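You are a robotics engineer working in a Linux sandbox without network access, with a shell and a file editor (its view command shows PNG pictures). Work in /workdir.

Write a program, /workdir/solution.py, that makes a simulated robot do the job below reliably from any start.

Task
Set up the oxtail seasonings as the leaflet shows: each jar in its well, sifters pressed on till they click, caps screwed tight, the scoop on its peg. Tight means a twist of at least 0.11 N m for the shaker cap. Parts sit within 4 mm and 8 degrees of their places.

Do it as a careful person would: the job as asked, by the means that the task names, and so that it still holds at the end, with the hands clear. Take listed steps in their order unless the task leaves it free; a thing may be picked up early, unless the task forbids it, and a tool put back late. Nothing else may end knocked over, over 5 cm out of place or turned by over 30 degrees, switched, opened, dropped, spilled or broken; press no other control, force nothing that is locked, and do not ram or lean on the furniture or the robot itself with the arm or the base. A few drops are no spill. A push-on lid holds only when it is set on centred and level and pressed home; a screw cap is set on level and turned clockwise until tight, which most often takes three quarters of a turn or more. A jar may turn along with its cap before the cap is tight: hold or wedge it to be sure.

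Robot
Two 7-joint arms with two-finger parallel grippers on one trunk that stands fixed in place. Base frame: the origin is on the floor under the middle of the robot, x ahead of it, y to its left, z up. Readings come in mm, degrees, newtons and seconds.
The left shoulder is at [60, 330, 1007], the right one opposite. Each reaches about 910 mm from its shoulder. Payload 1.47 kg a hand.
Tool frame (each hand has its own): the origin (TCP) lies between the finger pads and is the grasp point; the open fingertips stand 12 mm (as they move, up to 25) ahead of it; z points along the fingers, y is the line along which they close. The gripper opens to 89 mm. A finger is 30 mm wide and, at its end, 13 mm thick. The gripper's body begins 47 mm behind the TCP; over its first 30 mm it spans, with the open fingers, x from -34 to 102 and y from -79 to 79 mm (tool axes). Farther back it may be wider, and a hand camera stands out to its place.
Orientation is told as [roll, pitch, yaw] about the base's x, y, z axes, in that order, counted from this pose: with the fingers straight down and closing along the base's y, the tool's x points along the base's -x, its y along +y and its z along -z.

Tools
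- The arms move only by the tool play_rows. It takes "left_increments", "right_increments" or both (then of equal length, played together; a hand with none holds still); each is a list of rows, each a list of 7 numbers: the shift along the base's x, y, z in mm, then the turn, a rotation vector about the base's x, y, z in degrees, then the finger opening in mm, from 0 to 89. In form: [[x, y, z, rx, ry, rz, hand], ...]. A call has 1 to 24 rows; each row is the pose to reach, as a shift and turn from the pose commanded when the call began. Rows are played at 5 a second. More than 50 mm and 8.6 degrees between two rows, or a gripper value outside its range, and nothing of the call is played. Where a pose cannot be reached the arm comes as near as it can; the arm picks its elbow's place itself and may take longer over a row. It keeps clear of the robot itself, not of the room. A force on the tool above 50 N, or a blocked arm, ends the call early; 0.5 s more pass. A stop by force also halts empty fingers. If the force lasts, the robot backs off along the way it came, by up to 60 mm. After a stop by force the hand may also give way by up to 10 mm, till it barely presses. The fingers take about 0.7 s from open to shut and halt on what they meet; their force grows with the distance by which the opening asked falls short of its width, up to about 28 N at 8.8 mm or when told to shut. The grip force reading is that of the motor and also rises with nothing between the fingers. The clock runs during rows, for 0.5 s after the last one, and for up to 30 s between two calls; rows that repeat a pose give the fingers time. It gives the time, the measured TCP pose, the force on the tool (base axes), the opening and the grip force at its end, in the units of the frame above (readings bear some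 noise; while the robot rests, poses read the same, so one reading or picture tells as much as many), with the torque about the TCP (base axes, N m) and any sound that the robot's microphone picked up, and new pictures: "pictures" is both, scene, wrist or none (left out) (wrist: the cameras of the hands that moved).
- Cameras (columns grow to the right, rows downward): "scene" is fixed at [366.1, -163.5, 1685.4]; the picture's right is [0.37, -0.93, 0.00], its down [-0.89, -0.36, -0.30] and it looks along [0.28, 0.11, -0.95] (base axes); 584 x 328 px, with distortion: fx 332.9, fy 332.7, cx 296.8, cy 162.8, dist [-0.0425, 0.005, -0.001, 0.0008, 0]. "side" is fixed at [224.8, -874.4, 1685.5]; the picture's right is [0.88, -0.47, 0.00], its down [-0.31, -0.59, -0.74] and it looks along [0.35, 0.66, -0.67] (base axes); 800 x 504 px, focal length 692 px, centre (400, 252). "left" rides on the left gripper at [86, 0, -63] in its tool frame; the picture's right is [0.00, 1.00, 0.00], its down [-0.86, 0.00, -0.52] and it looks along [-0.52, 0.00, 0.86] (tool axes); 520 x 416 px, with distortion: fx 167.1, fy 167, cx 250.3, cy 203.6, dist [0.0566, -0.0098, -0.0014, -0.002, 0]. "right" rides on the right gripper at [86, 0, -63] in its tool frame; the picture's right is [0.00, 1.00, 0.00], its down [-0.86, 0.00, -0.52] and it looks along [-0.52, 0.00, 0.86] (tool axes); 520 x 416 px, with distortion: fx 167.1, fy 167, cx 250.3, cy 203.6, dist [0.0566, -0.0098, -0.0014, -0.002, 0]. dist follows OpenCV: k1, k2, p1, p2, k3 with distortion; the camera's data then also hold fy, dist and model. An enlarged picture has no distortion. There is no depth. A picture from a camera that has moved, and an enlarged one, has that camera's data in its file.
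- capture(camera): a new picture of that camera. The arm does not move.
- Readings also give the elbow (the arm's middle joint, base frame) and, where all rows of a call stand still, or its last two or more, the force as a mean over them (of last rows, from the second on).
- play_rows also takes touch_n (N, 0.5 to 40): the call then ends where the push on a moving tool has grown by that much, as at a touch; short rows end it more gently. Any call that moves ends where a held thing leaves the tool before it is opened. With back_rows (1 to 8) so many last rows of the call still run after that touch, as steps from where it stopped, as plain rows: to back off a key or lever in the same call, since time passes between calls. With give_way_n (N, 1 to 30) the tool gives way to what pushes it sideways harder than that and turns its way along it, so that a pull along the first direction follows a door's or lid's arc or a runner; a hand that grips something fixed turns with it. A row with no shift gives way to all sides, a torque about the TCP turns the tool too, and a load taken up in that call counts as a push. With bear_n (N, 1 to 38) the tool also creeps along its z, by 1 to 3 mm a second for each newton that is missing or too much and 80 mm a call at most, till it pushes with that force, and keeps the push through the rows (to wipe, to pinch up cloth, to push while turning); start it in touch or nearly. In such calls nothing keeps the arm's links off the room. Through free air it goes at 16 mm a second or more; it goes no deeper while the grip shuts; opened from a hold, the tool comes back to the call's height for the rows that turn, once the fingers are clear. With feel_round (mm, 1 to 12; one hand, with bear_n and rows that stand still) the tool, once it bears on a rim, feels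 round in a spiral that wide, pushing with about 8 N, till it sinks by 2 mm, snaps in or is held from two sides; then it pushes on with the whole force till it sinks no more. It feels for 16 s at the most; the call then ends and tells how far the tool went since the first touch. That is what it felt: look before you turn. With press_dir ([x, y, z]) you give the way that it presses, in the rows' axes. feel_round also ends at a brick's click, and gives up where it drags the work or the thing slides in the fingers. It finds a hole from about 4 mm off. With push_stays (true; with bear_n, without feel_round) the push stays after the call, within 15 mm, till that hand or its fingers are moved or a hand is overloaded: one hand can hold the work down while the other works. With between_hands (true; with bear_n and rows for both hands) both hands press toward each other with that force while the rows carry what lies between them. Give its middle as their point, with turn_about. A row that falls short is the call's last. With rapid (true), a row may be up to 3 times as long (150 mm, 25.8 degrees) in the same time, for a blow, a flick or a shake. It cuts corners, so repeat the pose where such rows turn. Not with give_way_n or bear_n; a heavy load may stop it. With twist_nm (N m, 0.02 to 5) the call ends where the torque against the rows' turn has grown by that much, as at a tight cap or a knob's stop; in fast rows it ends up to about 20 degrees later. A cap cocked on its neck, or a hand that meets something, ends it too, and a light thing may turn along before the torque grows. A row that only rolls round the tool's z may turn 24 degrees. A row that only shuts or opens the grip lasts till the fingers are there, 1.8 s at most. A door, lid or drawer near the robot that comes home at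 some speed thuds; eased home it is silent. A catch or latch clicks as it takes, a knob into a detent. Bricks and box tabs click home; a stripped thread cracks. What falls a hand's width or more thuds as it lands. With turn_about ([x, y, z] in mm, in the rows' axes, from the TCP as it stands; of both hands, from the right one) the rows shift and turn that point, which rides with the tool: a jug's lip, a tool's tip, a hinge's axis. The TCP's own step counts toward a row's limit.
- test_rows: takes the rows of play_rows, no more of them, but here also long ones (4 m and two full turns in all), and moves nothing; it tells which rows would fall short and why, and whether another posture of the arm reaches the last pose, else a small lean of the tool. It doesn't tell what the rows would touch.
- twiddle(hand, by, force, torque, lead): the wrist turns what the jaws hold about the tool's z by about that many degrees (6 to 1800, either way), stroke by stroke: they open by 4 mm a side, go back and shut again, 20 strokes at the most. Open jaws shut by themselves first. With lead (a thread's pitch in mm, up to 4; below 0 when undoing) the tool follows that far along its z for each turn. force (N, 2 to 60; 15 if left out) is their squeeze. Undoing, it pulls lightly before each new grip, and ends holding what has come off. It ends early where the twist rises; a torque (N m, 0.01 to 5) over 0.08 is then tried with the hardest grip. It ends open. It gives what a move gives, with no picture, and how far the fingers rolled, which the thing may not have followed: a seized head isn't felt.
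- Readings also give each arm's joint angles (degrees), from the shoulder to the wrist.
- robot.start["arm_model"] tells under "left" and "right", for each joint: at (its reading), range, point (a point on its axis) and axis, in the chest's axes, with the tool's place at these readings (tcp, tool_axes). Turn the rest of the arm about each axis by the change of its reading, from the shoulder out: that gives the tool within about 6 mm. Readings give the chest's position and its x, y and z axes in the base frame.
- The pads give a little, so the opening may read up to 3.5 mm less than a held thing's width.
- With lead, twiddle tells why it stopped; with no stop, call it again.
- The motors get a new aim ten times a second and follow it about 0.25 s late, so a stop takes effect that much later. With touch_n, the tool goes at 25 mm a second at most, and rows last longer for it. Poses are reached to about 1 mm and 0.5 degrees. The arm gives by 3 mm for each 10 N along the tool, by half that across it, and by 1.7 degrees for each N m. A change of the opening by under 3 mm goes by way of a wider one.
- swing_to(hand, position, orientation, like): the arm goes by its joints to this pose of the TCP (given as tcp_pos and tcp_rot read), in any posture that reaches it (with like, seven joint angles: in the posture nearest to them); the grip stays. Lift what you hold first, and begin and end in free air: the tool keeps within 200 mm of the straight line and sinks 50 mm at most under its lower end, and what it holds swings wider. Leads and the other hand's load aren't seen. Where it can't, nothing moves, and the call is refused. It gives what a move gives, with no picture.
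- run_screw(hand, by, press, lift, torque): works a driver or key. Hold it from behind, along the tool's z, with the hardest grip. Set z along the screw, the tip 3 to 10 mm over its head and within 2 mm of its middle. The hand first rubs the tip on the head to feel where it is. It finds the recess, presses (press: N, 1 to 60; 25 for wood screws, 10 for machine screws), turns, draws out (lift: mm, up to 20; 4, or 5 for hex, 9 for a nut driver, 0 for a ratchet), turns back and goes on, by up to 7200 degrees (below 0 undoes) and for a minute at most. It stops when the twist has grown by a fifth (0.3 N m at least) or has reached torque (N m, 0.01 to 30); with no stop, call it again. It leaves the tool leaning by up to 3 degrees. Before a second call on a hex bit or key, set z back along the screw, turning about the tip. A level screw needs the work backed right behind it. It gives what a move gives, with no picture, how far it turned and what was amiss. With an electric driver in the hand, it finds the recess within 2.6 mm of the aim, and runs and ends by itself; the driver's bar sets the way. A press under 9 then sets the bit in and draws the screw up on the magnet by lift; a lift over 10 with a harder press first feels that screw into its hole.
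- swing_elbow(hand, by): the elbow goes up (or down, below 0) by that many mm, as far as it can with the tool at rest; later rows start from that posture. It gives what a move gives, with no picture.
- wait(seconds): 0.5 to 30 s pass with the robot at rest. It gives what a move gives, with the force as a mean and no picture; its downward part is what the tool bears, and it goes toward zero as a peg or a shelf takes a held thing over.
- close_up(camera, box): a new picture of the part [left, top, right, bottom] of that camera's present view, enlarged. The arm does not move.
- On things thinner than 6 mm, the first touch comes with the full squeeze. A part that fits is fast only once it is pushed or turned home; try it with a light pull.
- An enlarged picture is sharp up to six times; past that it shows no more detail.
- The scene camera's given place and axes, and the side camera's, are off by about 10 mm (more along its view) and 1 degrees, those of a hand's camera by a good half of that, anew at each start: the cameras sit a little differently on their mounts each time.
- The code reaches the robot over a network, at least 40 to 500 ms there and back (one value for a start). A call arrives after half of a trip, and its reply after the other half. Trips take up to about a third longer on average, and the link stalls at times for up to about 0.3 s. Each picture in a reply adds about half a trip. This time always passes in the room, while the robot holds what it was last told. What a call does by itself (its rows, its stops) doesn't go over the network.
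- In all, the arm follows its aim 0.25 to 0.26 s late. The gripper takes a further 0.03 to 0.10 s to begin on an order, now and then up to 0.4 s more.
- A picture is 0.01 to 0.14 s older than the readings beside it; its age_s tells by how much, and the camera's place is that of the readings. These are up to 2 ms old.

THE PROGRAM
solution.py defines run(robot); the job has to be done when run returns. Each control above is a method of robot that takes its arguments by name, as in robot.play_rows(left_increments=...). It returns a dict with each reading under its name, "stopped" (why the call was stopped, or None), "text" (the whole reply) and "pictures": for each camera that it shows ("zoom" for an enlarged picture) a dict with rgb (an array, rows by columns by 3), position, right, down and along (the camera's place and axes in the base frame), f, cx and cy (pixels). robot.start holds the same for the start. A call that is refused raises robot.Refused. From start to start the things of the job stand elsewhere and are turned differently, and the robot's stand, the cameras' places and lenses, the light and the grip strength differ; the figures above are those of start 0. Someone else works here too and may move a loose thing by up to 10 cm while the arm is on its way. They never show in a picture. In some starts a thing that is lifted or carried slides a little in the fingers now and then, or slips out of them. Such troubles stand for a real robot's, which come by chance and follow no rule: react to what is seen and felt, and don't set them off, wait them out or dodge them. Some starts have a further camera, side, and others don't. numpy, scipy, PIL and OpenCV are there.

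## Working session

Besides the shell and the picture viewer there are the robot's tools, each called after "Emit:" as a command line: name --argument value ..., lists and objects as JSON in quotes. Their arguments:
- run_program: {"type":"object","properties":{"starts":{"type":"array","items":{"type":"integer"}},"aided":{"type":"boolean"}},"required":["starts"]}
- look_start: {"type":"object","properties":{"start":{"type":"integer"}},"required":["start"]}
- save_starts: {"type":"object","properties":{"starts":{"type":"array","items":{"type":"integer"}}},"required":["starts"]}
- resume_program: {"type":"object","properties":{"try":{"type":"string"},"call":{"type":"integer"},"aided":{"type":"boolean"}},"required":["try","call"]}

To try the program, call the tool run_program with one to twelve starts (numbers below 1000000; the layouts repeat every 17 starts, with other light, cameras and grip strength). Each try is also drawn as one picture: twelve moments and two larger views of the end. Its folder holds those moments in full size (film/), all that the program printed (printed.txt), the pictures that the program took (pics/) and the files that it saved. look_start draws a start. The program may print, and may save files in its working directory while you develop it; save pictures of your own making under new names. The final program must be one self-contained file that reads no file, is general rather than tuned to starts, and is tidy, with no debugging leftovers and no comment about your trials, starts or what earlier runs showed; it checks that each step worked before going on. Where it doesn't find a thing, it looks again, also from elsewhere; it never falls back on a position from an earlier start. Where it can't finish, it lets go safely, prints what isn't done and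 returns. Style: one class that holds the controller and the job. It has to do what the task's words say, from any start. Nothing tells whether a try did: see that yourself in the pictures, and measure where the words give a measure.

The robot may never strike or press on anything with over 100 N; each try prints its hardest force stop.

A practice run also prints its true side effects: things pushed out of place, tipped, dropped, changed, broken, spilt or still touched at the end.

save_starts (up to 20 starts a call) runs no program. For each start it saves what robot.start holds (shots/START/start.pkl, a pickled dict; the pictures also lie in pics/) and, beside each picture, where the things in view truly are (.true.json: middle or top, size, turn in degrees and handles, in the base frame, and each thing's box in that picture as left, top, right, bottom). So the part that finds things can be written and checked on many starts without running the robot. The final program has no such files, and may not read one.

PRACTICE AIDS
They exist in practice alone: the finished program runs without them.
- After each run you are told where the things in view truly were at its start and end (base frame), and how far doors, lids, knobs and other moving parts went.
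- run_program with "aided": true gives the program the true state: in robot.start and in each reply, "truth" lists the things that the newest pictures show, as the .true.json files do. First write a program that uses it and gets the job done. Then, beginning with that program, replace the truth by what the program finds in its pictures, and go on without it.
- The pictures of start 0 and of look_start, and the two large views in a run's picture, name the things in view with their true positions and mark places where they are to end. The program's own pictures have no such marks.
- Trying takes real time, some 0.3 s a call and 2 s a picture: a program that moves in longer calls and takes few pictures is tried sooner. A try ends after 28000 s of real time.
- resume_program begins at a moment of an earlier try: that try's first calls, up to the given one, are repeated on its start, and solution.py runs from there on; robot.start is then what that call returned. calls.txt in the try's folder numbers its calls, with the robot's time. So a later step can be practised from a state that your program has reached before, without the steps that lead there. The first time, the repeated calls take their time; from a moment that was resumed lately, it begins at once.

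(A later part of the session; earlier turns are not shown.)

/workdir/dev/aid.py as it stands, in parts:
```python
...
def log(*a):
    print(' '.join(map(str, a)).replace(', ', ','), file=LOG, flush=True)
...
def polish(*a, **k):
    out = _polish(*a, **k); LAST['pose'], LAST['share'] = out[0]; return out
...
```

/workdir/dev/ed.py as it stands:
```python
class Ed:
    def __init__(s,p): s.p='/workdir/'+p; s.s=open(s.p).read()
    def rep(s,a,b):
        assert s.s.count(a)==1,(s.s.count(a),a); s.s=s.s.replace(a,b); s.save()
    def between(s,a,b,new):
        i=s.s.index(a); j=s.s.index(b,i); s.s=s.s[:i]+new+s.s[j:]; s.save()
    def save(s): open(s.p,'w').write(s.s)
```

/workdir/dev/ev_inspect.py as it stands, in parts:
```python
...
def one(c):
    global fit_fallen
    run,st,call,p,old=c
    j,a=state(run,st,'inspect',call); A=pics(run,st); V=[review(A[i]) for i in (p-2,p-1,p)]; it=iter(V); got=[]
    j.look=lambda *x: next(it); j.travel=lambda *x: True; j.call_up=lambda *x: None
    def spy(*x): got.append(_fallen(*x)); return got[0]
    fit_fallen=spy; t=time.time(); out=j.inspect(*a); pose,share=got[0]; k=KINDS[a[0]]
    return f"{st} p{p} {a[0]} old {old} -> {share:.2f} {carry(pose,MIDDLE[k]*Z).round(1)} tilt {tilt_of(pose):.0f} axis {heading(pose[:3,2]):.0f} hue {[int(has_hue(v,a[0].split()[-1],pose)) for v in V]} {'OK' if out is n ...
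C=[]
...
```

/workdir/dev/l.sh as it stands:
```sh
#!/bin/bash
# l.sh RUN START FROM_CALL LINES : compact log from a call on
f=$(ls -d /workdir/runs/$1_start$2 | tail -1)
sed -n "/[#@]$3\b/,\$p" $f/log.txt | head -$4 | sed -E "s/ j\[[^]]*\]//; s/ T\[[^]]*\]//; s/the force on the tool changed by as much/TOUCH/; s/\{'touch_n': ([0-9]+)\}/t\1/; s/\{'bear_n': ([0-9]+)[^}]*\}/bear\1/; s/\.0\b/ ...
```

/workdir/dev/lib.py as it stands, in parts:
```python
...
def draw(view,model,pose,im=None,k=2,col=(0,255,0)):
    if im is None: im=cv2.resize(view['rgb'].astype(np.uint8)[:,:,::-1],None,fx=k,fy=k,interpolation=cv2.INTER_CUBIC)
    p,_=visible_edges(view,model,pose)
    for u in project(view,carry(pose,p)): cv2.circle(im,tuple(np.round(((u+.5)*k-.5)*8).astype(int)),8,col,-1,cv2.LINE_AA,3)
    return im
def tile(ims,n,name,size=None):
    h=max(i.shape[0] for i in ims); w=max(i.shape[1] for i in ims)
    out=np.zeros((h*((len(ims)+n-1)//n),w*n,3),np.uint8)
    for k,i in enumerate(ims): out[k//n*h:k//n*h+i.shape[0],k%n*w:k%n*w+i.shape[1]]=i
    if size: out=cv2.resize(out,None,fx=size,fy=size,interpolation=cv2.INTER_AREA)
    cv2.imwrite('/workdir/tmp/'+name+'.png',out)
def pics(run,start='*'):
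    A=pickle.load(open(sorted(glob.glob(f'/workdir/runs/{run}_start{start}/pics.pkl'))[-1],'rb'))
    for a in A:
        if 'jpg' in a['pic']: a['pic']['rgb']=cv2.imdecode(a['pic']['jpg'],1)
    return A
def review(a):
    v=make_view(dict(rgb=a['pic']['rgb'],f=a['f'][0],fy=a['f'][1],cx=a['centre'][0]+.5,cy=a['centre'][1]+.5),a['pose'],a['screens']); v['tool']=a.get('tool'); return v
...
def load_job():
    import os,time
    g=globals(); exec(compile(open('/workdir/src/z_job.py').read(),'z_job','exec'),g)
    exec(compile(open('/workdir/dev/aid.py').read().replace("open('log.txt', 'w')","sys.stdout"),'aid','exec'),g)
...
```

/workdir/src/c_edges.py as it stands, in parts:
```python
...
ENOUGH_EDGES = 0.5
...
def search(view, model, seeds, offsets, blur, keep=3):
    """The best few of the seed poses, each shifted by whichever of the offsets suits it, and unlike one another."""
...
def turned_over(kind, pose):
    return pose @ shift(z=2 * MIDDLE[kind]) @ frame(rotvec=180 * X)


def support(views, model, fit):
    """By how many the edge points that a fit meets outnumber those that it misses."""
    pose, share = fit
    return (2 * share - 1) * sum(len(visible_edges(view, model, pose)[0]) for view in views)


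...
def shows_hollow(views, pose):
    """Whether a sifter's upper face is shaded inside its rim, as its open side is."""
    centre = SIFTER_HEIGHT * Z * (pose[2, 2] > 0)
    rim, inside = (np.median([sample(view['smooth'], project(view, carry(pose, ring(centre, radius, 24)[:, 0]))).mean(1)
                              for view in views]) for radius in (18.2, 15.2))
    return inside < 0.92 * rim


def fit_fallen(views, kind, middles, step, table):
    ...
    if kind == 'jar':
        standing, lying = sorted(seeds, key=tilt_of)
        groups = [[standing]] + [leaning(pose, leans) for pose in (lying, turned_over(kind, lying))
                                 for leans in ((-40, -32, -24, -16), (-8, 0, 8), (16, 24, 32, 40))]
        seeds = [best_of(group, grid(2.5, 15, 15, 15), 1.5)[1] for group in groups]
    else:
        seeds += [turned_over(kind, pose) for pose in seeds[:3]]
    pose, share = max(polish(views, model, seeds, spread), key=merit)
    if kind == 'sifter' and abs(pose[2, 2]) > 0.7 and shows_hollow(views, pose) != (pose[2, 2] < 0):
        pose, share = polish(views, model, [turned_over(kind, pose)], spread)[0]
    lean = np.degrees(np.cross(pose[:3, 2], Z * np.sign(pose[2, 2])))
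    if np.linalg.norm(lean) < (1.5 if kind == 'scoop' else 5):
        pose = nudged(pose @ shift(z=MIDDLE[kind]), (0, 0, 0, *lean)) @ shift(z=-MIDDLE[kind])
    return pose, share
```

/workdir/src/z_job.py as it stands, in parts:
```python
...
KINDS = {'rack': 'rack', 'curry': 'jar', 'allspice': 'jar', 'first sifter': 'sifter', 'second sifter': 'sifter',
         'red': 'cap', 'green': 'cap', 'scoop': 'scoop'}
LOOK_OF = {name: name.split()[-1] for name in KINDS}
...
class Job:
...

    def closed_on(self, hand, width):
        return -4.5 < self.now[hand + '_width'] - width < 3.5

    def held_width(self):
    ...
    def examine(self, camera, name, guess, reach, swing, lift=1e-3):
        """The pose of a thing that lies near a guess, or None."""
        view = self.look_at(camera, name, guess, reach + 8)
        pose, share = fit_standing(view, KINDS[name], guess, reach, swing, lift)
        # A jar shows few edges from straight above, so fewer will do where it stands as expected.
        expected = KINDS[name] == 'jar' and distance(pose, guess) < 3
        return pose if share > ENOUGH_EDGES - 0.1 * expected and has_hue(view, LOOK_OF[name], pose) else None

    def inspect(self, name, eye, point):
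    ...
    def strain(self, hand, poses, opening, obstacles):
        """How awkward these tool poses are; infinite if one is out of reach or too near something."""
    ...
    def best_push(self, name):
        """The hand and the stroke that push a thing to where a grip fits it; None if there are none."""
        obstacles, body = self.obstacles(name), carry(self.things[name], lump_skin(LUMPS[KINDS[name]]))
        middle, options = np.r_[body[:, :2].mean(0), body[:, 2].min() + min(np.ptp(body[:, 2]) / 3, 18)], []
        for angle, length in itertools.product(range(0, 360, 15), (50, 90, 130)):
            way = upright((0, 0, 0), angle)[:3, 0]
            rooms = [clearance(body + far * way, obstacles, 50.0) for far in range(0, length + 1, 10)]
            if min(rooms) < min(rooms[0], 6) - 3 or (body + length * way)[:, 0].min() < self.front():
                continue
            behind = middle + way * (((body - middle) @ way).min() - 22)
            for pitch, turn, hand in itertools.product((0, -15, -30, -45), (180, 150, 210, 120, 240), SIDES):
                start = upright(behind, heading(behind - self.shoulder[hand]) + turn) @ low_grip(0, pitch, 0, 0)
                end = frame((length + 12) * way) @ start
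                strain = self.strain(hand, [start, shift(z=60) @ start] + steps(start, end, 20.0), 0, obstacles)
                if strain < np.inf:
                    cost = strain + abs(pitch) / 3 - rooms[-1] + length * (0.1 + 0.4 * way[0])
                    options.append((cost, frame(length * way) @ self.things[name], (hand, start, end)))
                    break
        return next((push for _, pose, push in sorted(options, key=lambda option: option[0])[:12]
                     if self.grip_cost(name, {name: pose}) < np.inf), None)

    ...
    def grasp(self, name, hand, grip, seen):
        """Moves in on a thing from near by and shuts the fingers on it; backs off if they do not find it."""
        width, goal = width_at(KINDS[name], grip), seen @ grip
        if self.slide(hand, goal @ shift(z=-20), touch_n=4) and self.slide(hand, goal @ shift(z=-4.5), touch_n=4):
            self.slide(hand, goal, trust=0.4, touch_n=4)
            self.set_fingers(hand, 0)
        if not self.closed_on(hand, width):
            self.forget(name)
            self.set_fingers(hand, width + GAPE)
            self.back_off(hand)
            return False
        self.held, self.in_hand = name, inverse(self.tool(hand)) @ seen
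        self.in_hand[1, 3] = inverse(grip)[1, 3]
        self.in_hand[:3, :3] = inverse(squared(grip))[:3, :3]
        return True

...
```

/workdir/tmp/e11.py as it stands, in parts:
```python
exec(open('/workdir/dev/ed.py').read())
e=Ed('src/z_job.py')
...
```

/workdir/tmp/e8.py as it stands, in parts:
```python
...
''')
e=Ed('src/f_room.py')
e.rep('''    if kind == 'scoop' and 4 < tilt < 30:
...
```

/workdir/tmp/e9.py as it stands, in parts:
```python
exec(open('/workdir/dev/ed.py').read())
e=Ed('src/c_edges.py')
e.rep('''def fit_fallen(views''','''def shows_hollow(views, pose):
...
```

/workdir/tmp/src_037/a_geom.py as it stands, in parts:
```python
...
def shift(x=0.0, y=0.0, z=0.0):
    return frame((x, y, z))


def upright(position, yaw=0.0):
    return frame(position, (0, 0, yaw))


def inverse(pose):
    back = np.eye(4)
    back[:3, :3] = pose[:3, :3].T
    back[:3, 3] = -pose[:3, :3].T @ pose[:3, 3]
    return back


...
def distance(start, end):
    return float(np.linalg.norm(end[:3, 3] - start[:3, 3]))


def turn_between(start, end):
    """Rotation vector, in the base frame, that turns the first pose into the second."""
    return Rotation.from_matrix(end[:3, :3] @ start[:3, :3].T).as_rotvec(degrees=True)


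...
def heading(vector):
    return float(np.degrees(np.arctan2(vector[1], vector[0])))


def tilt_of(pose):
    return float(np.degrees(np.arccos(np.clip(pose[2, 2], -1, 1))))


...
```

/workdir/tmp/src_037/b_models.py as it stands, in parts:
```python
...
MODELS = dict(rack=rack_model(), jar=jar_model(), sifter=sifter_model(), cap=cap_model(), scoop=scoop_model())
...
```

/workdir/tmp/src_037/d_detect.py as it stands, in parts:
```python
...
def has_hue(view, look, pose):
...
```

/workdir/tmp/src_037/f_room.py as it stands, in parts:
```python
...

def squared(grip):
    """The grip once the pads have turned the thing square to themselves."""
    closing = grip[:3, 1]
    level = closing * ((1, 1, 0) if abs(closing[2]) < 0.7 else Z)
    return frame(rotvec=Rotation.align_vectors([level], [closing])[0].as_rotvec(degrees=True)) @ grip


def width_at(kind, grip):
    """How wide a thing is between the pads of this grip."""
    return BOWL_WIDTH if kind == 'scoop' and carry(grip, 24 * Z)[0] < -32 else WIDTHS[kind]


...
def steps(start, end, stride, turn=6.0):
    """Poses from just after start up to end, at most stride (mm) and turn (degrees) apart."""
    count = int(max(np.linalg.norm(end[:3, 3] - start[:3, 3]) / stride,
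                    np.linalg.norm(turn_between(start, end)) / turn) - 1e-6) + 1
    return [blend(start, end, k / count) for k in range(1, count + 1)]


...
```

```bash
cd /workdir; for s in 3 5 7 1; do echo "== $s"; grep -E "^PUSH|^DROP|fallen|^>take|^<|>hand_over|>set_down|REJ|held " runs/039_start$s/log.txt | grep -v calibrate | cut -c1-118 | head -34; done
```

```text
== 3
>take allspice left [152.0,-5.0,0.0] [0.0,0.0,68.0] @53
DROP allspice from [3.0,-3.0,70.0]
<hover False
<hover False
<hover False
<hover False
<hover False
>set_down left @85
<hover False
  ! 151s #89 l n20  at[564.3,153.5,900.5] a[112,-5,1] e[-21.7,-104.5,-35.0,80.3] F[-1.0,0.1,1.8] T[-0.01,0.03,0.02] w0
<hover False
<seat False
  p32 fallen jar 0.75 [566.8,122.9,763.0] tilt 90 off[0.8,1.1,0.0] yaw-1 tilt90/90
>take allspice right [-89.0,-50.0,0.0] [-14.0,0.0,50.5] @108
>set_down right @122
  p35 held True 1.00 [3.5,0.0,-1.7] 4 prior off[0.4,0.5,-1.1] yaw-0 tilt0/1 now off[0.4,0.3,-2.2] yaw-1 tilt4/1
>take allspice left [91.0,-5.0,-0.0] [0.0,0.0,68.0] @140
  p41 held True 0.83 [-0.2,-0.1,-0.5] 0 prior off[0.9,-0.4,-0.8] yaw-0 tilt0/0 now off[1.0,-0.3,-0.3] yaw-0 tilt0/0
  ! 305s #162 l n3 {'bear_n': 8,'feel_round': 5,'press_dir': [0,0,-1]} at[721.4,115.8,815.0] a[90,-5,0] e[-0.4,-0.2,-2
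>take curry left [-151.0,-10.0,0.0] [0.0,0.0,68.0] @165
DROP curry from [-85.0,90.0,45.0]
<seat False
  p53 fallen jar 0.78 [540.0,264.0,763.2] tilt 90 off[1.2,-0.1,0.2] yaw0 tilt90/90
>take curry left [174.0,-45.0,-0.0] [-14.0,0.0,50.5] @202
>set_down left @212
  p56 held True 0.98 [-0.6,-0.1,-0.1] 0 prior off[0.5,0.8,-1.3] yaw0 tilt0/0 now off[0.4,0.2,-0.8] yaw0 tilt0/0
>take curry left [-92.0,-0.0,0.0] [0.0,0.0,68.0] @223
  p60 held True 0.86 [-0.8,-0.1,-0.5] 1 prior off[0.4,-1.7,-0.9] yaw0 tilt0/0 now off[0.5,-0.6,-0.3] yaw-0 tilt0/0
== 5
PUSH scoop [709.8,-77.6,745.1] ('right',[-161.3,-15.0,0.0],[-137.2,36.8])
PUSH red [559.8,142.2,750.6] ('left',[134.2,0.0,0.0],[-16.0,-59.9])
  p29 fallen cap 0.88 [532.8,98.4,751.5] tilt 0 off[0.8,0.4,0.4] yaw-0 tilt0/0
  p32 fallen scoop 0.72 [634.1,-89.5,751.3] tilt 174 off[1.0,-1.8,-0.7] yaw0 tilt174/0
>take allspice left [-155.0,-30.0,0.0] [0.0,0.0,68.0] @96
DROP allspice from [113.0,5.0,86.0]
<seat False
  p42 fallen cap 0.89 [532.8,98.4,751.5] tilt 0 off[0.8,0.4,0.4] yaw0 tilt0/0
  p45 fallen scoop 0.81 [633.5,-88.1,743.3] tilt 2 off[0.7,-0.1,-2.7] yaw1 tilt2/0
  p48 fallen jar 0.81 [808.9,209.0,762.9] tilt 90 off[1.0,-0.2,-0.1] yaw0 tilt90/90
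PUSH allspice [808.9,209.0,762.9] ('left',[165.2,-30.0,0.0],[0.0,142.0])
  p56 fallen cap 0.90 [532.9,98.3,752.3] tilt 0 off[0.9,0.3,1.2] yaw-0 tilt0/0
  p59 fallen scoop 0.80 [634.1,-88.7,744.4] tilt 3 off[1.1,-0.9,-1.6] yaw-0 tilt3/0
  p62 fallen jar 0.76 [825.9,340.0,763.4] tilt 90 off[-0.1,-0.2,0.4] yaw-0 tilt90/90
>take allspice left [92.0,-0.0,-18.0] [-13.3,4.3,50.5] @207
<grasp False
<take False
  p72 fallen cap 0.86 [532.8,98.3,751.8] tilt 0 off[0.8,0.3,0.7] yaw0 tilt0/0
  p75 fallen scoop 0.73 [633.9,-89.4,751.8] tilt 175 off[1.0,-1.6,-0.2] yaw0 tilt175/0
  p78 fallen jar 0.78 [827.8,340.3,763.8] tilt 90 off[0.8,-0.9,0.8] yaw-0 tilt90/90
>take allspice left [92.0,-0.0,-18.0] [-13.3,4.3,50.5] @261
<grasp False
<take False
  p88 fallen cap 0.86 [532.8,98.3,752.1] tilt 0 off[0.8,0.3,1.0] yaw-0 tilt0/0
  p91 fallen scoop 0.92 [633.6,-88.0,744.8] tilt 2 off[0.5,-0.1,-1.2] yaw0 tilt2/0
  p94 fallen jar 0.78 [829.2,340.4,763.1] tilt 90 off[0.2,-0.8,0.1] yaw-1 tilt90/90
>take allspice left [92.0,-0.0,-18.0] [-13.3,4.3,50.5] @315
<grasp False
<take False
  p104 fallen cap 0.87 [532.9,98.3,751.4] tilt 0 off[0.9,0.3,0.3] yaw-0 tilt0/0
  p107 fallen scoop 0.92 [633.6,-88.0,744.3] tilt 0 off[0.6,0.0,-1.7] yaw0 tilt0/0
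  p110 fallen jar 0.80 [829.3,340.6,763.1] tilt 90 off[0.3,-0.6,0.1] yaw0 tilt90/90
>take allspice left [93.0,-0.0,-18.0] [-13.3,4.3,50.5] @369
<grasp False
== 7
PUSH scoop [825.0,-59.0,745.8] ('right',[-166.8,-30.0,0.0],[0.0,62.0])
PUSH first sifter [679.7,-398.5,744.3] ('right',[174.1,0.0,0.0],[-142.0,0.0])
  p28 fallen sifter 0.99 [584.3,5.3,744.3] tilt 0 off[0.3,0.3,0.2] yaw0 tilt0/0
  p31 fallen sifter 0.96 [545.7,-390.2,744.5] tilt 0 off[-0.3,-0.2,0.4] yaw-0 tilt0/0
  p34 fallen scoop 0.75 [826.8,-30.1,744.2] tilt 5 off[0.6,0.9,-1.8] yaw-0 tilt5/0
>take curry left [130.0,-15.0,0.0] [0.0,0.0,68.0] @107
DROP curry from [-34.0,62.0,85.0]
<seat False
  p43 fallen jar 0.79 [654.8,32.6,798.0] tilt 0 off[-0.2,-0.4,-0.2] yaw0 tilt0/0
  p46 fallen sifter 0.97 [584.2,5.5,744.1] tilt 0 off[0.2,0.5,0.0] yaw-0 tilt0/0
  p49 fallen sifter 0.93 [545.8,-390.2,744.4] tilt 0 off[-0.2,-0.2,0.3] yaw0 tilt0/0
  p52 fallen scoop 0.77 [826.8,-30.1,744.8] tilt 5 off[0.6,0.8,-1.2] yaw-1 tilt5/0
>take curry left [172.0,-15.0,-0.0] [0.0,0.0,68.0] @175
  p55 held True 0.92 [0.6,-0.9,-0.5] 0 prior off[-0.6,-1.2,-0.6] yaw-0 tilt0/1 now off[-0.2,-0.1,0.1] yaw-0 tilt0/1
>take allspice left [167.0,-25.0,0.0] [0.0,0.0,68.0] @199
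DROP allspice from [54.0,-24.0,85.0]
<seat False
  p64 fallen sifter 0.97 [584.3,5.4,744.2] tilt 0 off[0.3,0.4,0.1] yaw-0 tilt0/0
  p67 fallen sifter 0.96 [545.8,-390.5,744.7] tilt 0 off[-0.2,-0.5,0.6] yaw-0 tilt0/0
  p70 fallen scoop 0.78 [826.7,-30.0,744.6] tilt 5 off[0.5,0.9,-1.4] yaw-1 tilt5/0
  p73 fallen jar 0.82 [618.7,-77.5,770.0] tilt 105 off[0.9,0.5,0.0] yaw0 tilt105/105
PUSH allspice [618.7,-77.5,770.0] ('right',[-160.4,0.0,0.0],[0.0,62.0])
  p79 fallen sifter 0.97 [545.6,-390.3,744.6] tilt 0 off[-0.4,-0.3,0.5] yaw0 tilt0/0
  p82 fallen sifter 0.93 [584.2,5.4,744.3] tilt 0 off[0.2,0.4,0.2] yaw0 tilt0/0
  p85 fallen scoop 0.79 [826.8,-30.0,744.6] tilt 4 off[0.6,1.0,-1.4] yaw-1 tilt4/0
  p88 fallen jar 0.83 [614.4,-52.3,770.2] tilt 105 off[0.6,-0.3,0.2] yaw-0 tilt105/105
>take allspice left [-150.0,-48.0,26.0] [-13.3,-4.3,50.5] @320
<grasp False
<take False
  p96 fallen sifter 0.95 [545.8,-390.5,744.8] tilt 0 off[-0.2,-0.5,0.7] yaw0 tilt0/0
  p99 fallen sifter 0.95 [584.3,5.4,743.9] tilt 0 off[0.3,0.4,-0.2] yaw0 tilt0/0
  p102 fallen scoop 0.72 [827.1,-30.0,744.0] tilt 4 off[0.9,1.0,-2.0] yaw-0 tilt4/0
  p105 fallen jar 0.82 [612.1,-54.9,769.9] tilt 104 off[0.3,0.1,0.9] yaw-0 tilt104/104
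>take allspice left [172.0,-51.0,-29.0] [-13.3,4.3,50.5] @385
== 1
PUSH scoop [803.0,-16.6,745.4] ('left',[160.7,-45.0,0.0],[0.0,-142.0])
PUSH red [612.2,-79.2,750.9] ('right',[-158.1,0.0,0.0],[-59.9,16.0])
  p23 examine scene curry 0.38 moved [-25.2,-23.2,0.0] off[-7.2,1.8,26.7] yaw-10 tilt0/90 REJECTED
  p24 examine scene curry 0.44 moved [-5.9,10.0,0.0] off[24.1,-532.0,26.7] yaw37 tilt0/90 REJECTED
  p25 examine scene curry 0.37 moved [9.5,-4.0,0.0] off[114.5,-549.0,26.7] yaw-9 tilt0/90 REJECTED
  p26 examine scene curry 0.40 moved [0.4,-4.5,0.0] off[105.4,-399.5,26.7] yaw40 tilt0/90 REJECTED
  p32 fallen cap 0.84 [554.5,-67.0,750.6] tilt 0 off[0.5,0.0,-0.5] yaw-0 tilt0/0
  p35 fallen scoop 0.89 [796.2,-32.7,744.9] tilt 3 off[1.1,0.3,-1.1] yaw-0 tilt3/0
  p37 examine left curry 0.42 moved [-16.1,-7.8,0.0] off[19.9,23.2,26.7] yaw5 tilt0/90 REJECTED
  p38 examine left curry 0.32 moved [4.3,14.2,0.0] off[10.3,6.2,26.7] yaw11 tilt0/90 REJECTED
  p40 examine left curry 0.41 moved [-11.0,-10.1,0.0] off[22.0,44.9,26.7] yaw5 tilt0/90 REJECTED
  p41 examine left curry 0.40 moved [4.2,5.8,0.0] off[10.2,24.8,26.7] yaw5 tilt0/90 REJECTED
  p43 examine right curry 0.33 moved [-20.4,-23.7,0.0] off[12.6,1.3,26.7] yaw3 tilt0/90 REJECTED
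  p44 examine right curry 0.38 moved [-0.8,9.5,0.0] off[2.2,-7.5,26.7] yaw4 tilt0/90 REJECTED
  p45 examine right curry 0.17 moved [-2.5,-15.3,0.0] off[3.5,30.7,-0.3] yaw-22 tilt0/0 REJECTED
  p46 examine right curry 0.18 moved [-24.6,-15.1,0.0] off[323.4,-356.1,26.7] yaw-42 tilt0/90 REJECTED
  p48 examine right curry 0.43 moved [-16.3,-3.1,0.0] off[19.7,-2.1,26.7] yaw2 tilt0/90 REJECTED
>take allspice left [135.0,-10.0,0.0] [0.0,0.0,68.0] @128
DROP allspice from [-46.0,45.0,85.0]
<seat False
  p54 examine scene curry 0.53 moved [-25.4,-24.6,0.0] off[-6.4,-1.6,26.7] yaw36 tilt0/90 REJECTED
  p55 examine scene curry 0.45 moved [-5.9,10.0,0.0] off[28.1,-528.0,26.7] yaw-21 tilt0/90 REJECTED
  p56 examine scene curry 0.37 moved [9.5,-4.1,0.0] off[118.5,-545.1,26.7] yaw23 tilt0/90 REJECTED
  p57 examine scene curry 0.40 moved [0.4,-4.6,0.0] off[109.4,-395.6,26.7] yaw-19 tilt0/90 REJECTED
  p62 fallen cap 0.86 [554.5,-66.9,750.9] tilt 0 off[0.5,0.1,-0.2] yaw0 tilt0/0
  p65 fallen scoop 0.87 [796.2,-32.9,744.4] tilt 3 off[1.1,0.0,-1.6] yaw-0 tilt3/0
  p68 fallen jar 0.48 [559.2,13.4,770.8] tilt 82 off[23.1,27.3,7.7] yaw35 tilt82/90
  p71 fallen jar 0.47 [588.2,42.0,793.0] tilt 73 off[-16.9,-17.2,8.0] yaw-3 tilt73/69
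  p73 examine left curry 0.50 moved [-15.3,-4.6,0.0] off[18.7,24.4,26.7] yaw29 tilt0/90 REJECTED
  p74 examine left curry 0.47 moved [3.3,12.2,0.0] off[10.3,5.2,26.7] yaw35 tilt0/90 REJECTED
  p77 fallen jar 0.19 [536.1,155.2,751.5] tilt 94 off[-68.7,96.2,-33.5] yaw31 tilt94/69
  p80 fallen jar 0.23 [706.5,236.6,747.8] tilt 108 off[101.5,177.7,-37.1] yaw9 tilt108/69
  p82 examine left curry 0.37 moved [-7.6,-9.3,0.0] off[-45.6,-29.3,4.7] yaw-10 tilt0/69 REJECTED
  p83 examine left curry 0.28 moved [-24.5,8.4,0.0] off[111.5,-2.6,4.7] yaw26 tilt0/69 REJECTED
```

```bash
cd /workdir; sed -n '/^PUSH scoop/,/^PUSH red/p' runs/039_start1/log.txt | cut -c1-200; grep -n "p49\|p50" runs/039_start1/log.txt | cut -c1-150; dev/l.sh 039 5 207 16 | cut -c1-190;  dev/l.sh 039 7 320 18 | tail -9 | cut -c1-190
```

```text
PUSH scoop [803.0,-16.6,745.4] ('left',[160.7,-45.0,0.0],[0.0,-142.0])
  . 113s #57 l n20  at[796.4,69.6,1025.0] a[161,-45,0] e[0.0,-1.8,3.0,0.6] F[-1.1,-0.1,1.6] T[0.09,0.11,0.03] w0.0 j[15,35,5] 
  . 116s #58 l n7  at[795.7,69.9,831.4] a[160,-45,-1] e[-0.7,-1.5,-1.7,0.4] F[0.2,-0.1,-0.2] T[0.0,0.02,0.02] w0.0 j[19,51,0] 
  . 119s #59 l n6 {'touch_n': 3} at[796.5,72.7,774.6] a[160,-45,0] e[0.1,1.3,1.5,0.4] F[-0.1,-0.2,-0.1] T[-0.05,0.01,-0.04] w0.0 j[18,59,0] 
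  ! 125s #60 l n12 {'touch_n': 6} at[796.7,-45.3,778.5] a[160,-45,0] e[0.3,25.3,5.4,0.5] F[-0.1,-0.7,1.7] T[0.0,-0.01,0.02] w0.0 j[33,68,-10] the force on the tool changed by as much ,up to 13 N=
  . 127s #61 l n6  at[797.1,-44.3,837.8] a[160,-45,0] e[0.4,1.0,-0.7,0.1] F[-0.2,-0.5,-0.1] T[-0.02,-0.01,0.01] w0.0 j[32,61,-9] 
>push_clear red @61
PUSH red [612.2,-79.2,750.9] ('right',[-158.1,0.0,0.0],[-59.9,16.0])
85:  p49 examine right curry 0.53 moved [0.1,8.9,0.0] off[111.1,-434.1,26.7] yaw41 tilt0/90 
90:  p50 examine left allspice 0.71 moved [-0.1,-0.7,0.0] off[1.6,0.4,-0.3] yaw-0 tilt0/0 
>put_aside allspice @207
>take allspice left [92,-0,-18] [-13.3,4.3,50.5] @207
  . 506s #209 l n20  at[785.5,328.4,932.4] a[138,0,-13] e[0,-0.2,0.8,0.3] F[-0.8,-0.1,0.1] w62.2 
  . 509s #210 l n12  at[806.2,341.3,866.5] a[92,0,-18] e[-1.6,1.6,1.9,0.1] F[0.3,0.2,-0.4] w62.2 
  p63 examine left allspice 0.91 moved [0.2,0.2,0] off[-0.1,-0.1,0.4] yaw-25 tilt90/90 
  . 512s #212 l n5 t4 at[803.5,339.1,835.7] a[92,0,-18] e[0.9,-0.7,-0.1,0.2] F[0,-0.1,-0.1] w62.2 
  p64 examine left allspice 0.95 moved [0.1,0.1,0] off[0,0.1,0.4] yaw-25 tilt90/90 
>grasp allspice left [-13,4,50] [828,290,764] @213
  . 516s #214 l n5 t4 at[815,339.9,795.9] a[92,0,-18] e[-0.5,-0.2,0.1,0.2] F[0,0.3,-0.4] w62.2 
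  . 518s #215 l n4 t4 at[821.2,339.9,780.7] a[92,0,-18] e[0.9,-0.3,-0.3,0.5] F[0,-0.2,-0.2] w62.2 
  . 519s #216 l n3 t4 at[822,339.7,776.8] a[92,0,-18] e[0.3,-0.5,0,0.2] F[0,-0.2,-0.1] w62.2 
  ! 521s #217 l n3  at[823.3,339.3,782.4] a[92,0,-18] e[1.5,-0.7,5.6,0.4] F[-0.7,0.2,4.5] w51 
  ! 523s #218 l n3  at[822.7,339.6,783.3] a[92,0,-18] e[0.9,-0.4,6.5,0.2] F[0.1,0.1,0.1] w62.3 
  . 525s #219 l n6  at[804.1,339.9,830] a[92,0,-18] e[0.6,0.1,-3.9,0.2] F[-0.2,-0.4,0.2] w62.3 
<grasp False
<take False
  p90 examine left allspice 0.91 moved [0.4,0,0] off[0,-0.2,0.2] yaw1 tilt105/105 
>grasp allspice left [-13,-4,50] [661,-40,783] @330
  . 779s #331 l n5 t4 at[593.3,-47.3,795.3] a[-150,-48,26] e[-0.2,0.7,0.2,0.4] F[-0.1,-0.1,-0.2] w62 
  . 780s #332 l n4 t4 at[606.1,-49.2,786.1] a[-151,-48,25] e[0.3,-0.4,0.4,0.3] F[0.1,0.2,-0.5] w62 
  . 782s #333 l n3 t4 at[609.7,-49.8,783.1] a[-151,-48,25] e[0.3,-0.8,0.1,0.3] F[0.1,-0.2,-0.3] w62 
  . 783s #334 l n3  at[610.2,-49,785.8] a[-150,-48,26] e[0.7,0.3,2.8,0.3] F[-0.9,0.4,2.4] w51.4 
  . 785s #335 l n3  at[609.7,-49,783.5] a[-150,-48,26] e[0.2,0.3,0.5,0.4] F[0,0,0.8] w61.7 
  . 786s #336 l n6  at[561.4,-45.8,819.9] a[-150,-48,26] e[-0.5,0.7,0.5,0.4] F[0.1,0,0.1] w61.7 
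<grasp False
```

```bash
cd /workdir; cat > tmp/e12.py <<'EOF'
exec(open('/workdir/dev/ed.py').read())
e=Ed('src/z_job.py')
e.rep('''        # A jar shows few edges from straight above, so fewer will do where it stands as expected.
        expected = KINDS[name] == 'jar' and distance(pose, guess) < 3
        return pose if share > ENOUGH_EDGES - 0.1 * expected and has_hue(view, LOOK_OF[name], pose) else None
''','''        # A jar shows few of its edges from straight above, while clutter meets many of them by chance.
        enough = ENOUGH_EDGES + (0 if KINDS[name] != 'jar' else -0.08 if name in self.things else 0.1)
        return pose if share > enough and has_hue(view, LOOK_OF[name], pose) else None
''')
e.rep('''                strain = self.strain(hand, [start, shift(z=60) @ start] + steps(start, end, 20.0), 0, obstacles)
''','''                strain = max(self.strain(hand, [pose, shift(z=60) @ pose], 0, obstacles)
                             for pose in [start] + steps(start, end, 20.0))
''')
e.rep('''    def closed_on(self, hand, width):
        return -4.5 < self.now[hand + '_width'] - width < 3.5
''','''    def closed_on(self, hand, width, askew=0.0):
        return -4.5 < self.now[hand + '_width'] - width < 3.5 + 0.6 * width * np.radians(askew)
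''')
e.rep('''        width, goal = width_at(KINDS[name], grip), seen @ grip
''','''        width, goal, square = width_at(KINDS[name], grip), seen @ grip, squared(KINDS[name], grip)
''')
e.rep("        if not self.closed_on(hand, width):\n","        if self.opening[hand] or not self.closed_on(hand, width, np.linalg.norm(turn_between(grip, square))):\n")
e.rep("inverse(squared(grip))[:3, :3]","inverse(square)[:3, :3]")
e=Ed('src/f_room.py')
e.rep("def squared(grip):","def squared(kind, grip):")
e.rep("    level = closing * ((1, 1, 0) if abs(closing[2]) < 0.7 else Z)\n","    level = np.round(closing) if kind == 'jar' else closing * ((1, 1, 0) if abs(closing[2]) < 0.7 else Z)\n")
EOF
python3 tmp/e12.py; cat > tmp/t.py <<'EOF'
exec(open('/workdir/dev/lib.py').read())
import re
from multiprocessing import Pool
C=[]
for f in sorted(glob.glob('/workdir/runs/03[89]_start*/log.txt')):
    run,st=re.search(r'(\d+)_start(\d+)',f).groups()
    C+=[(run,st,int(m[1])) for m in re.finditer(r'  p(\d+) fallen scoop',open(f).read())][:4]
def one(c):
    run,st,p=c; A=pics(run,st); V=[review(A[i]) for i in (p-2,p-1,p)]; pose=A[p]['fit']; M=MODELS['scoop']
    t=[t for t in A[p]['truth'] if 'scoop' in t['name']][0]
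    up=pose if pose[2,2]>0 else turned_over('scoop',pose)
    flat=upright((*up[:2,3],A[p]['things']['rack'][2,3]),heading(up[:3,0]))
    s=''
    for q in (up,flat,turned_over('scoop',up)):
        f=polish(V,M,[q],(5,5,5,10,10,10))[0]; s+=f" | {f[1]:.2f} sup {support(V,M,f):.0f} tilt {tilt_of(f[0]):.0f} z {f[0][2,3]:.1f}"
    return f"{c} was {tilt_of(pose):.0f} true {t['tilt']}{s}"
for r in Pool(2).imap(one,C): print(r)
A=pics('039','5'); ims=[]
for i in (30,31,32): ims.append(draw(review(A[i]),MODELS['scoop'],A[32]['fit'],k=1))
tile(ims,3,'a',1.0)
EOF
python3 tmp/t.py
```

```text
('038', '11', 80) was 0 true 0 | 0.87 sup 276 tilt 1 z 737.6 | 0.87 sup 276 tilt 1 z 737.6 | 0.79 sup 253 tilt 178 z 750.6
('038', '12', 76) was 2 true 0 | 0.84 sup 254 tilt 2 z 737.7 | 0.85 sup 256 tilt 2 z 737.7 | 0.76 sup 224 tilt 178 z 751.9
('038', '13', 91) was 0 true 0 | 0.85 sup 257 tilt 1 z 738.0 | 0.84 sup 253 tilt 1 z 738.0 | 0.76 sup 220 tilt 178 z 751.6
('038', '15', 103) was 5 true 5 | 0.87 sup 271 tilt 5 z 743.4 | 0.86 sup 269 tilt 5 z 743.3 | 0.71 sup 176 tilt 175 z 756.0
('038', '7', 99) was 0 true 0 | 0.92 sup 313 tilt 0 z 738.7 | 0.92 sup 307 tilt 0 z 738.7 | 0.70 sup 172 tilt 179 z 751.8
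('038', '8', 76) was 5 true 4 | 0.85 sup 262 tilt 5 z 741.8 | 0.85 sup 262 tilt 5 z 741.8 | 0.73 sup 199 tilt 176 z 755.0
('039', '1', 35) was 3 true 0 | 0.88 sup 280 tilt 3 z 738.8 | 0.88 sup 281 tilt 3 z 738.8 | 0.71 sup 182 tilt 176 z 751.3
('039', '1', 65) was 3 true 0 | 0.87 sup 272 tilt 3 z 738.3 | 0.87 sup 272 tilt 3 z 738.4 | 0.73 sup 199 tilt 176 z 751.4
('039', '1', 135) was 3 true 0 | 0.90 sup 297 tilt 3 z 738.7 | 0.90 sup 298 tilt 3 z 738.6 | 0.72 sup 188 tilt 176 z 751.6
('039', '5', 32) was 174 true 0 | 0.89 sup 253 tilt 2 z 738.6 | 0.89 sup 251 tilt 2 z 738.5 | 0.67 sup 129 tilt 171 z 758.6
('039', '5', 45) was 2 true 0 | 0.84 sup 219 tilt 3 z 737.7 | 0.92 sup 267 tilt 1 z 738.6 | 0.69 sup 143 tilt 179 z 749.7
('039', '5', 59) was 3 true 0 | 0.89 sup 253 tilt 1 z 738.6 | 0.91 sup 263 tilt 2 z 738.6 | 0.71 sup 163 tilt 179 z 751.1
('039', '5', 75) was 175 true 0 | 0.93 sup 273 tilt 2 z 738.8 | 0.93 sup 275 tilt 2 z 738.8 | 0.71 sup 157 tilt 171 z 757.8
('039', '7', 34) was 5 true 0 | 0.76 sup 191 tilt 5 z 738.3 | 0.75 sup 182 tilt 5 z 738.2 | 0.68 sup 155 tilt 175 z 750.8
('039', '7', 52) was 5 true 0 | 0.79 sup 211 tilt 5 z 739.0 | 0.77 sup 202 tilt 5 z 738.8 | 0.70 sup 172 tilt 175 z 751.4
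('039', '7', 70) was 5 true 0 | 0.77 sup 196 tilt 5 z 738.5 | 0.78 sup 205 tilt 5 z 738.6 | 0.69 sup 165 tilt 175 z 751.1
('039', '7', 85) was 4 true 0 | 0.80 sup 219 tilt 5 z 738.7 | 0.79 sup 213 tilt 5 z 738.6 | 0.74 sup 202 tilt 175 z 751.5
```

View /workdir/tmp/a.png

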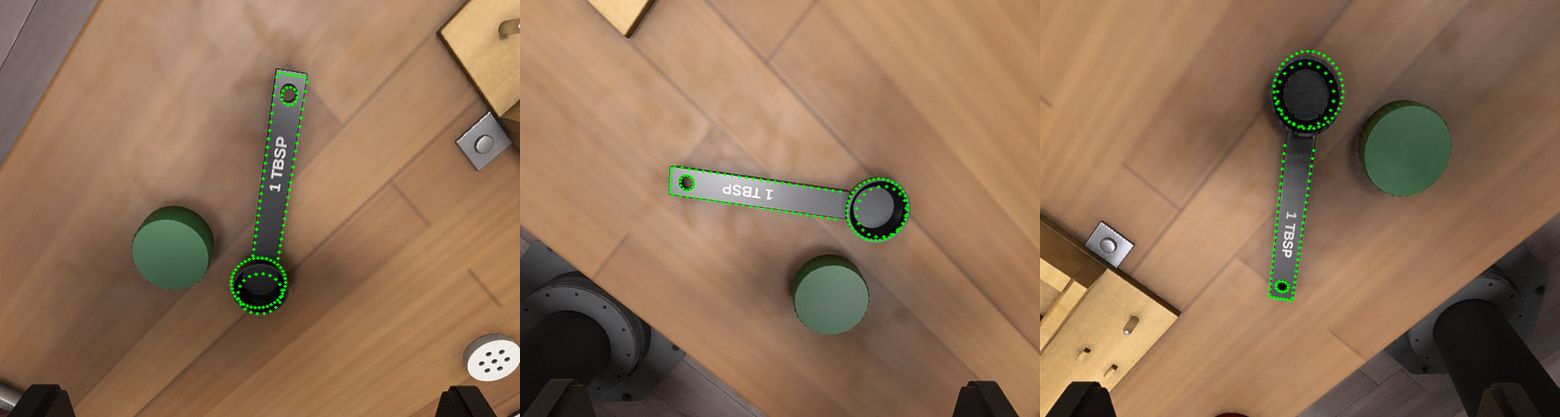

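```bash
cd /workdir; cat > tmp/e13.py <<'EOF'
exec(open('/workdir/dev/ed.py').read())
e=Ed('src/c_edges.py')
e.between("    if kind == 'sifter' and abs(pose[2, 2]) > 0.7","    lean = np.degrees",'''    both = [(pose, share)] + polish(views, model, [turned_over(kind, pose)], spread)
    if kind == 'sifter' and abs(pose[2, 2]) > 0.7:
        both = [both[int(shows_hollow(views, pose) != (pose[2, 2] < 0))]]
    pose, share = max(both, key=merit)
''')
e=Ed('dev/ev_inspect.py'); e.rep("axis {heading(pose[:3,2]):.0f}","axis {heading(pose[:3,2]):.0f} slope {np.degrees(pose[2,:2]).round(1)}")
EOF
python3 tmp/e13.py; timeout 550 python3 dev/ev_inspect.py scoop 039:5:4 039:7:2 039:1:1 038:15:1 038:8:1 038:12:1 | cut -c1-190
```

```text
5 p32 scoop old 0.72 [634.1,-89.5,751.3] tilt 174 off[1.0,-1.8,-0.7] yaw0 tilt174/0 -> 0.89 [633.8 -88.1 744.6] tilt 2 axis -156 slope [-0.4 -2.1] hue [1, 1, 1] OK 12s
5 p45 scoop old 0.81 [633.5,-88.1,743.3] tilt 2 off[0.7,-0.1,-2.7] yaw1 tilt2/0 -> 0.91 [633.6 -88.1 744.6] tilt 0 axis -156 slope [-0. -0.] hue [1, 1, 1] OK 11s
5 p59 scoop old 0.80 [634.1,-88.7,744.4] tilt 3 off[1.1,-0.9,-1.6] yaw-0 tilt3/0 -> 0.83 [634.  -88.4 744.6] tilt 2 axis -135 slope [ 0.4 -2.3] hue [1, 1, 1] OK 12s
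5 p75 scoop old 0.73 [633.9,-89.4,751.8] tilt 175 off[1.0,-1.6,-0.2] yaw0 tilt175/0 -> 0.93 [633.7 -88.1 744.8] tilt 3 axis -152 slope [-0.3 -2.5] hue [1, 1, 1] OK 12s
7 p34 scoop old 0.75 [826.8,-30.1,744.2] tilt 5 off[0.6,0.9,-1.8] yaw-0 tilt5/0 -> 0.76 [826.8 -30.1 744.2] tilt 5 axis -166 slope [0.1 5.2] hue [1, 1, 1] OK 22s
7 p52 scoop old 0.77 [826.8,-30.1,744.8] tilt 5 off[0.6,0.8,-1.2] yaw-1 tilt5/0 -> 0.78 [826.8 -30.1 744.7] tilt 5 axis -166 slope [0. 5.] hue [1, 1, 1] OK 23s
1 p35 scoop old 0.89 [796.2,-32.7,744.9] tilt 3 off[1.1,0.3,-1.1] yaw-0 tilt3/0 -> 0.88 [796.2 -32.7 744.8] tilt 3 axis -158 slope [0.2 2.9] hue [1, 1, 1] OK 24s
15 p103 scoop old 0.87 [597.1,147.7,749.3] tilt 5 off[-0.2,0.7,-1.7] yaw-0 tilt5/5 -> 0.87 [597.1 147.7 749.4] tilt 5 axis 176 slope [4.3 2.9] hue [1, 1, 1] OK 24s
8 p76 scoop old 0.86 [591.2,118.0,747.9] tilt 5 off[0.0,0.1,-2.1] yaw1 tilt5/4 -> 0.86 [591.2 118.  747.8] tilt 5 axis 154 slope [4.3 2.4] hue [1, 1, 1] OK 22s
12 p76 scoop old 0.85 [609.8,-33.0,743.8] tilt 2 off[0.7,1.1,-2.2] yaw-1 tilt2/0 -> 0.85 [609.8 -32.9 743.8] tilt 2 axis 155 slope [1.1 1.6] hue [1, 1, 1] OK 22s
```

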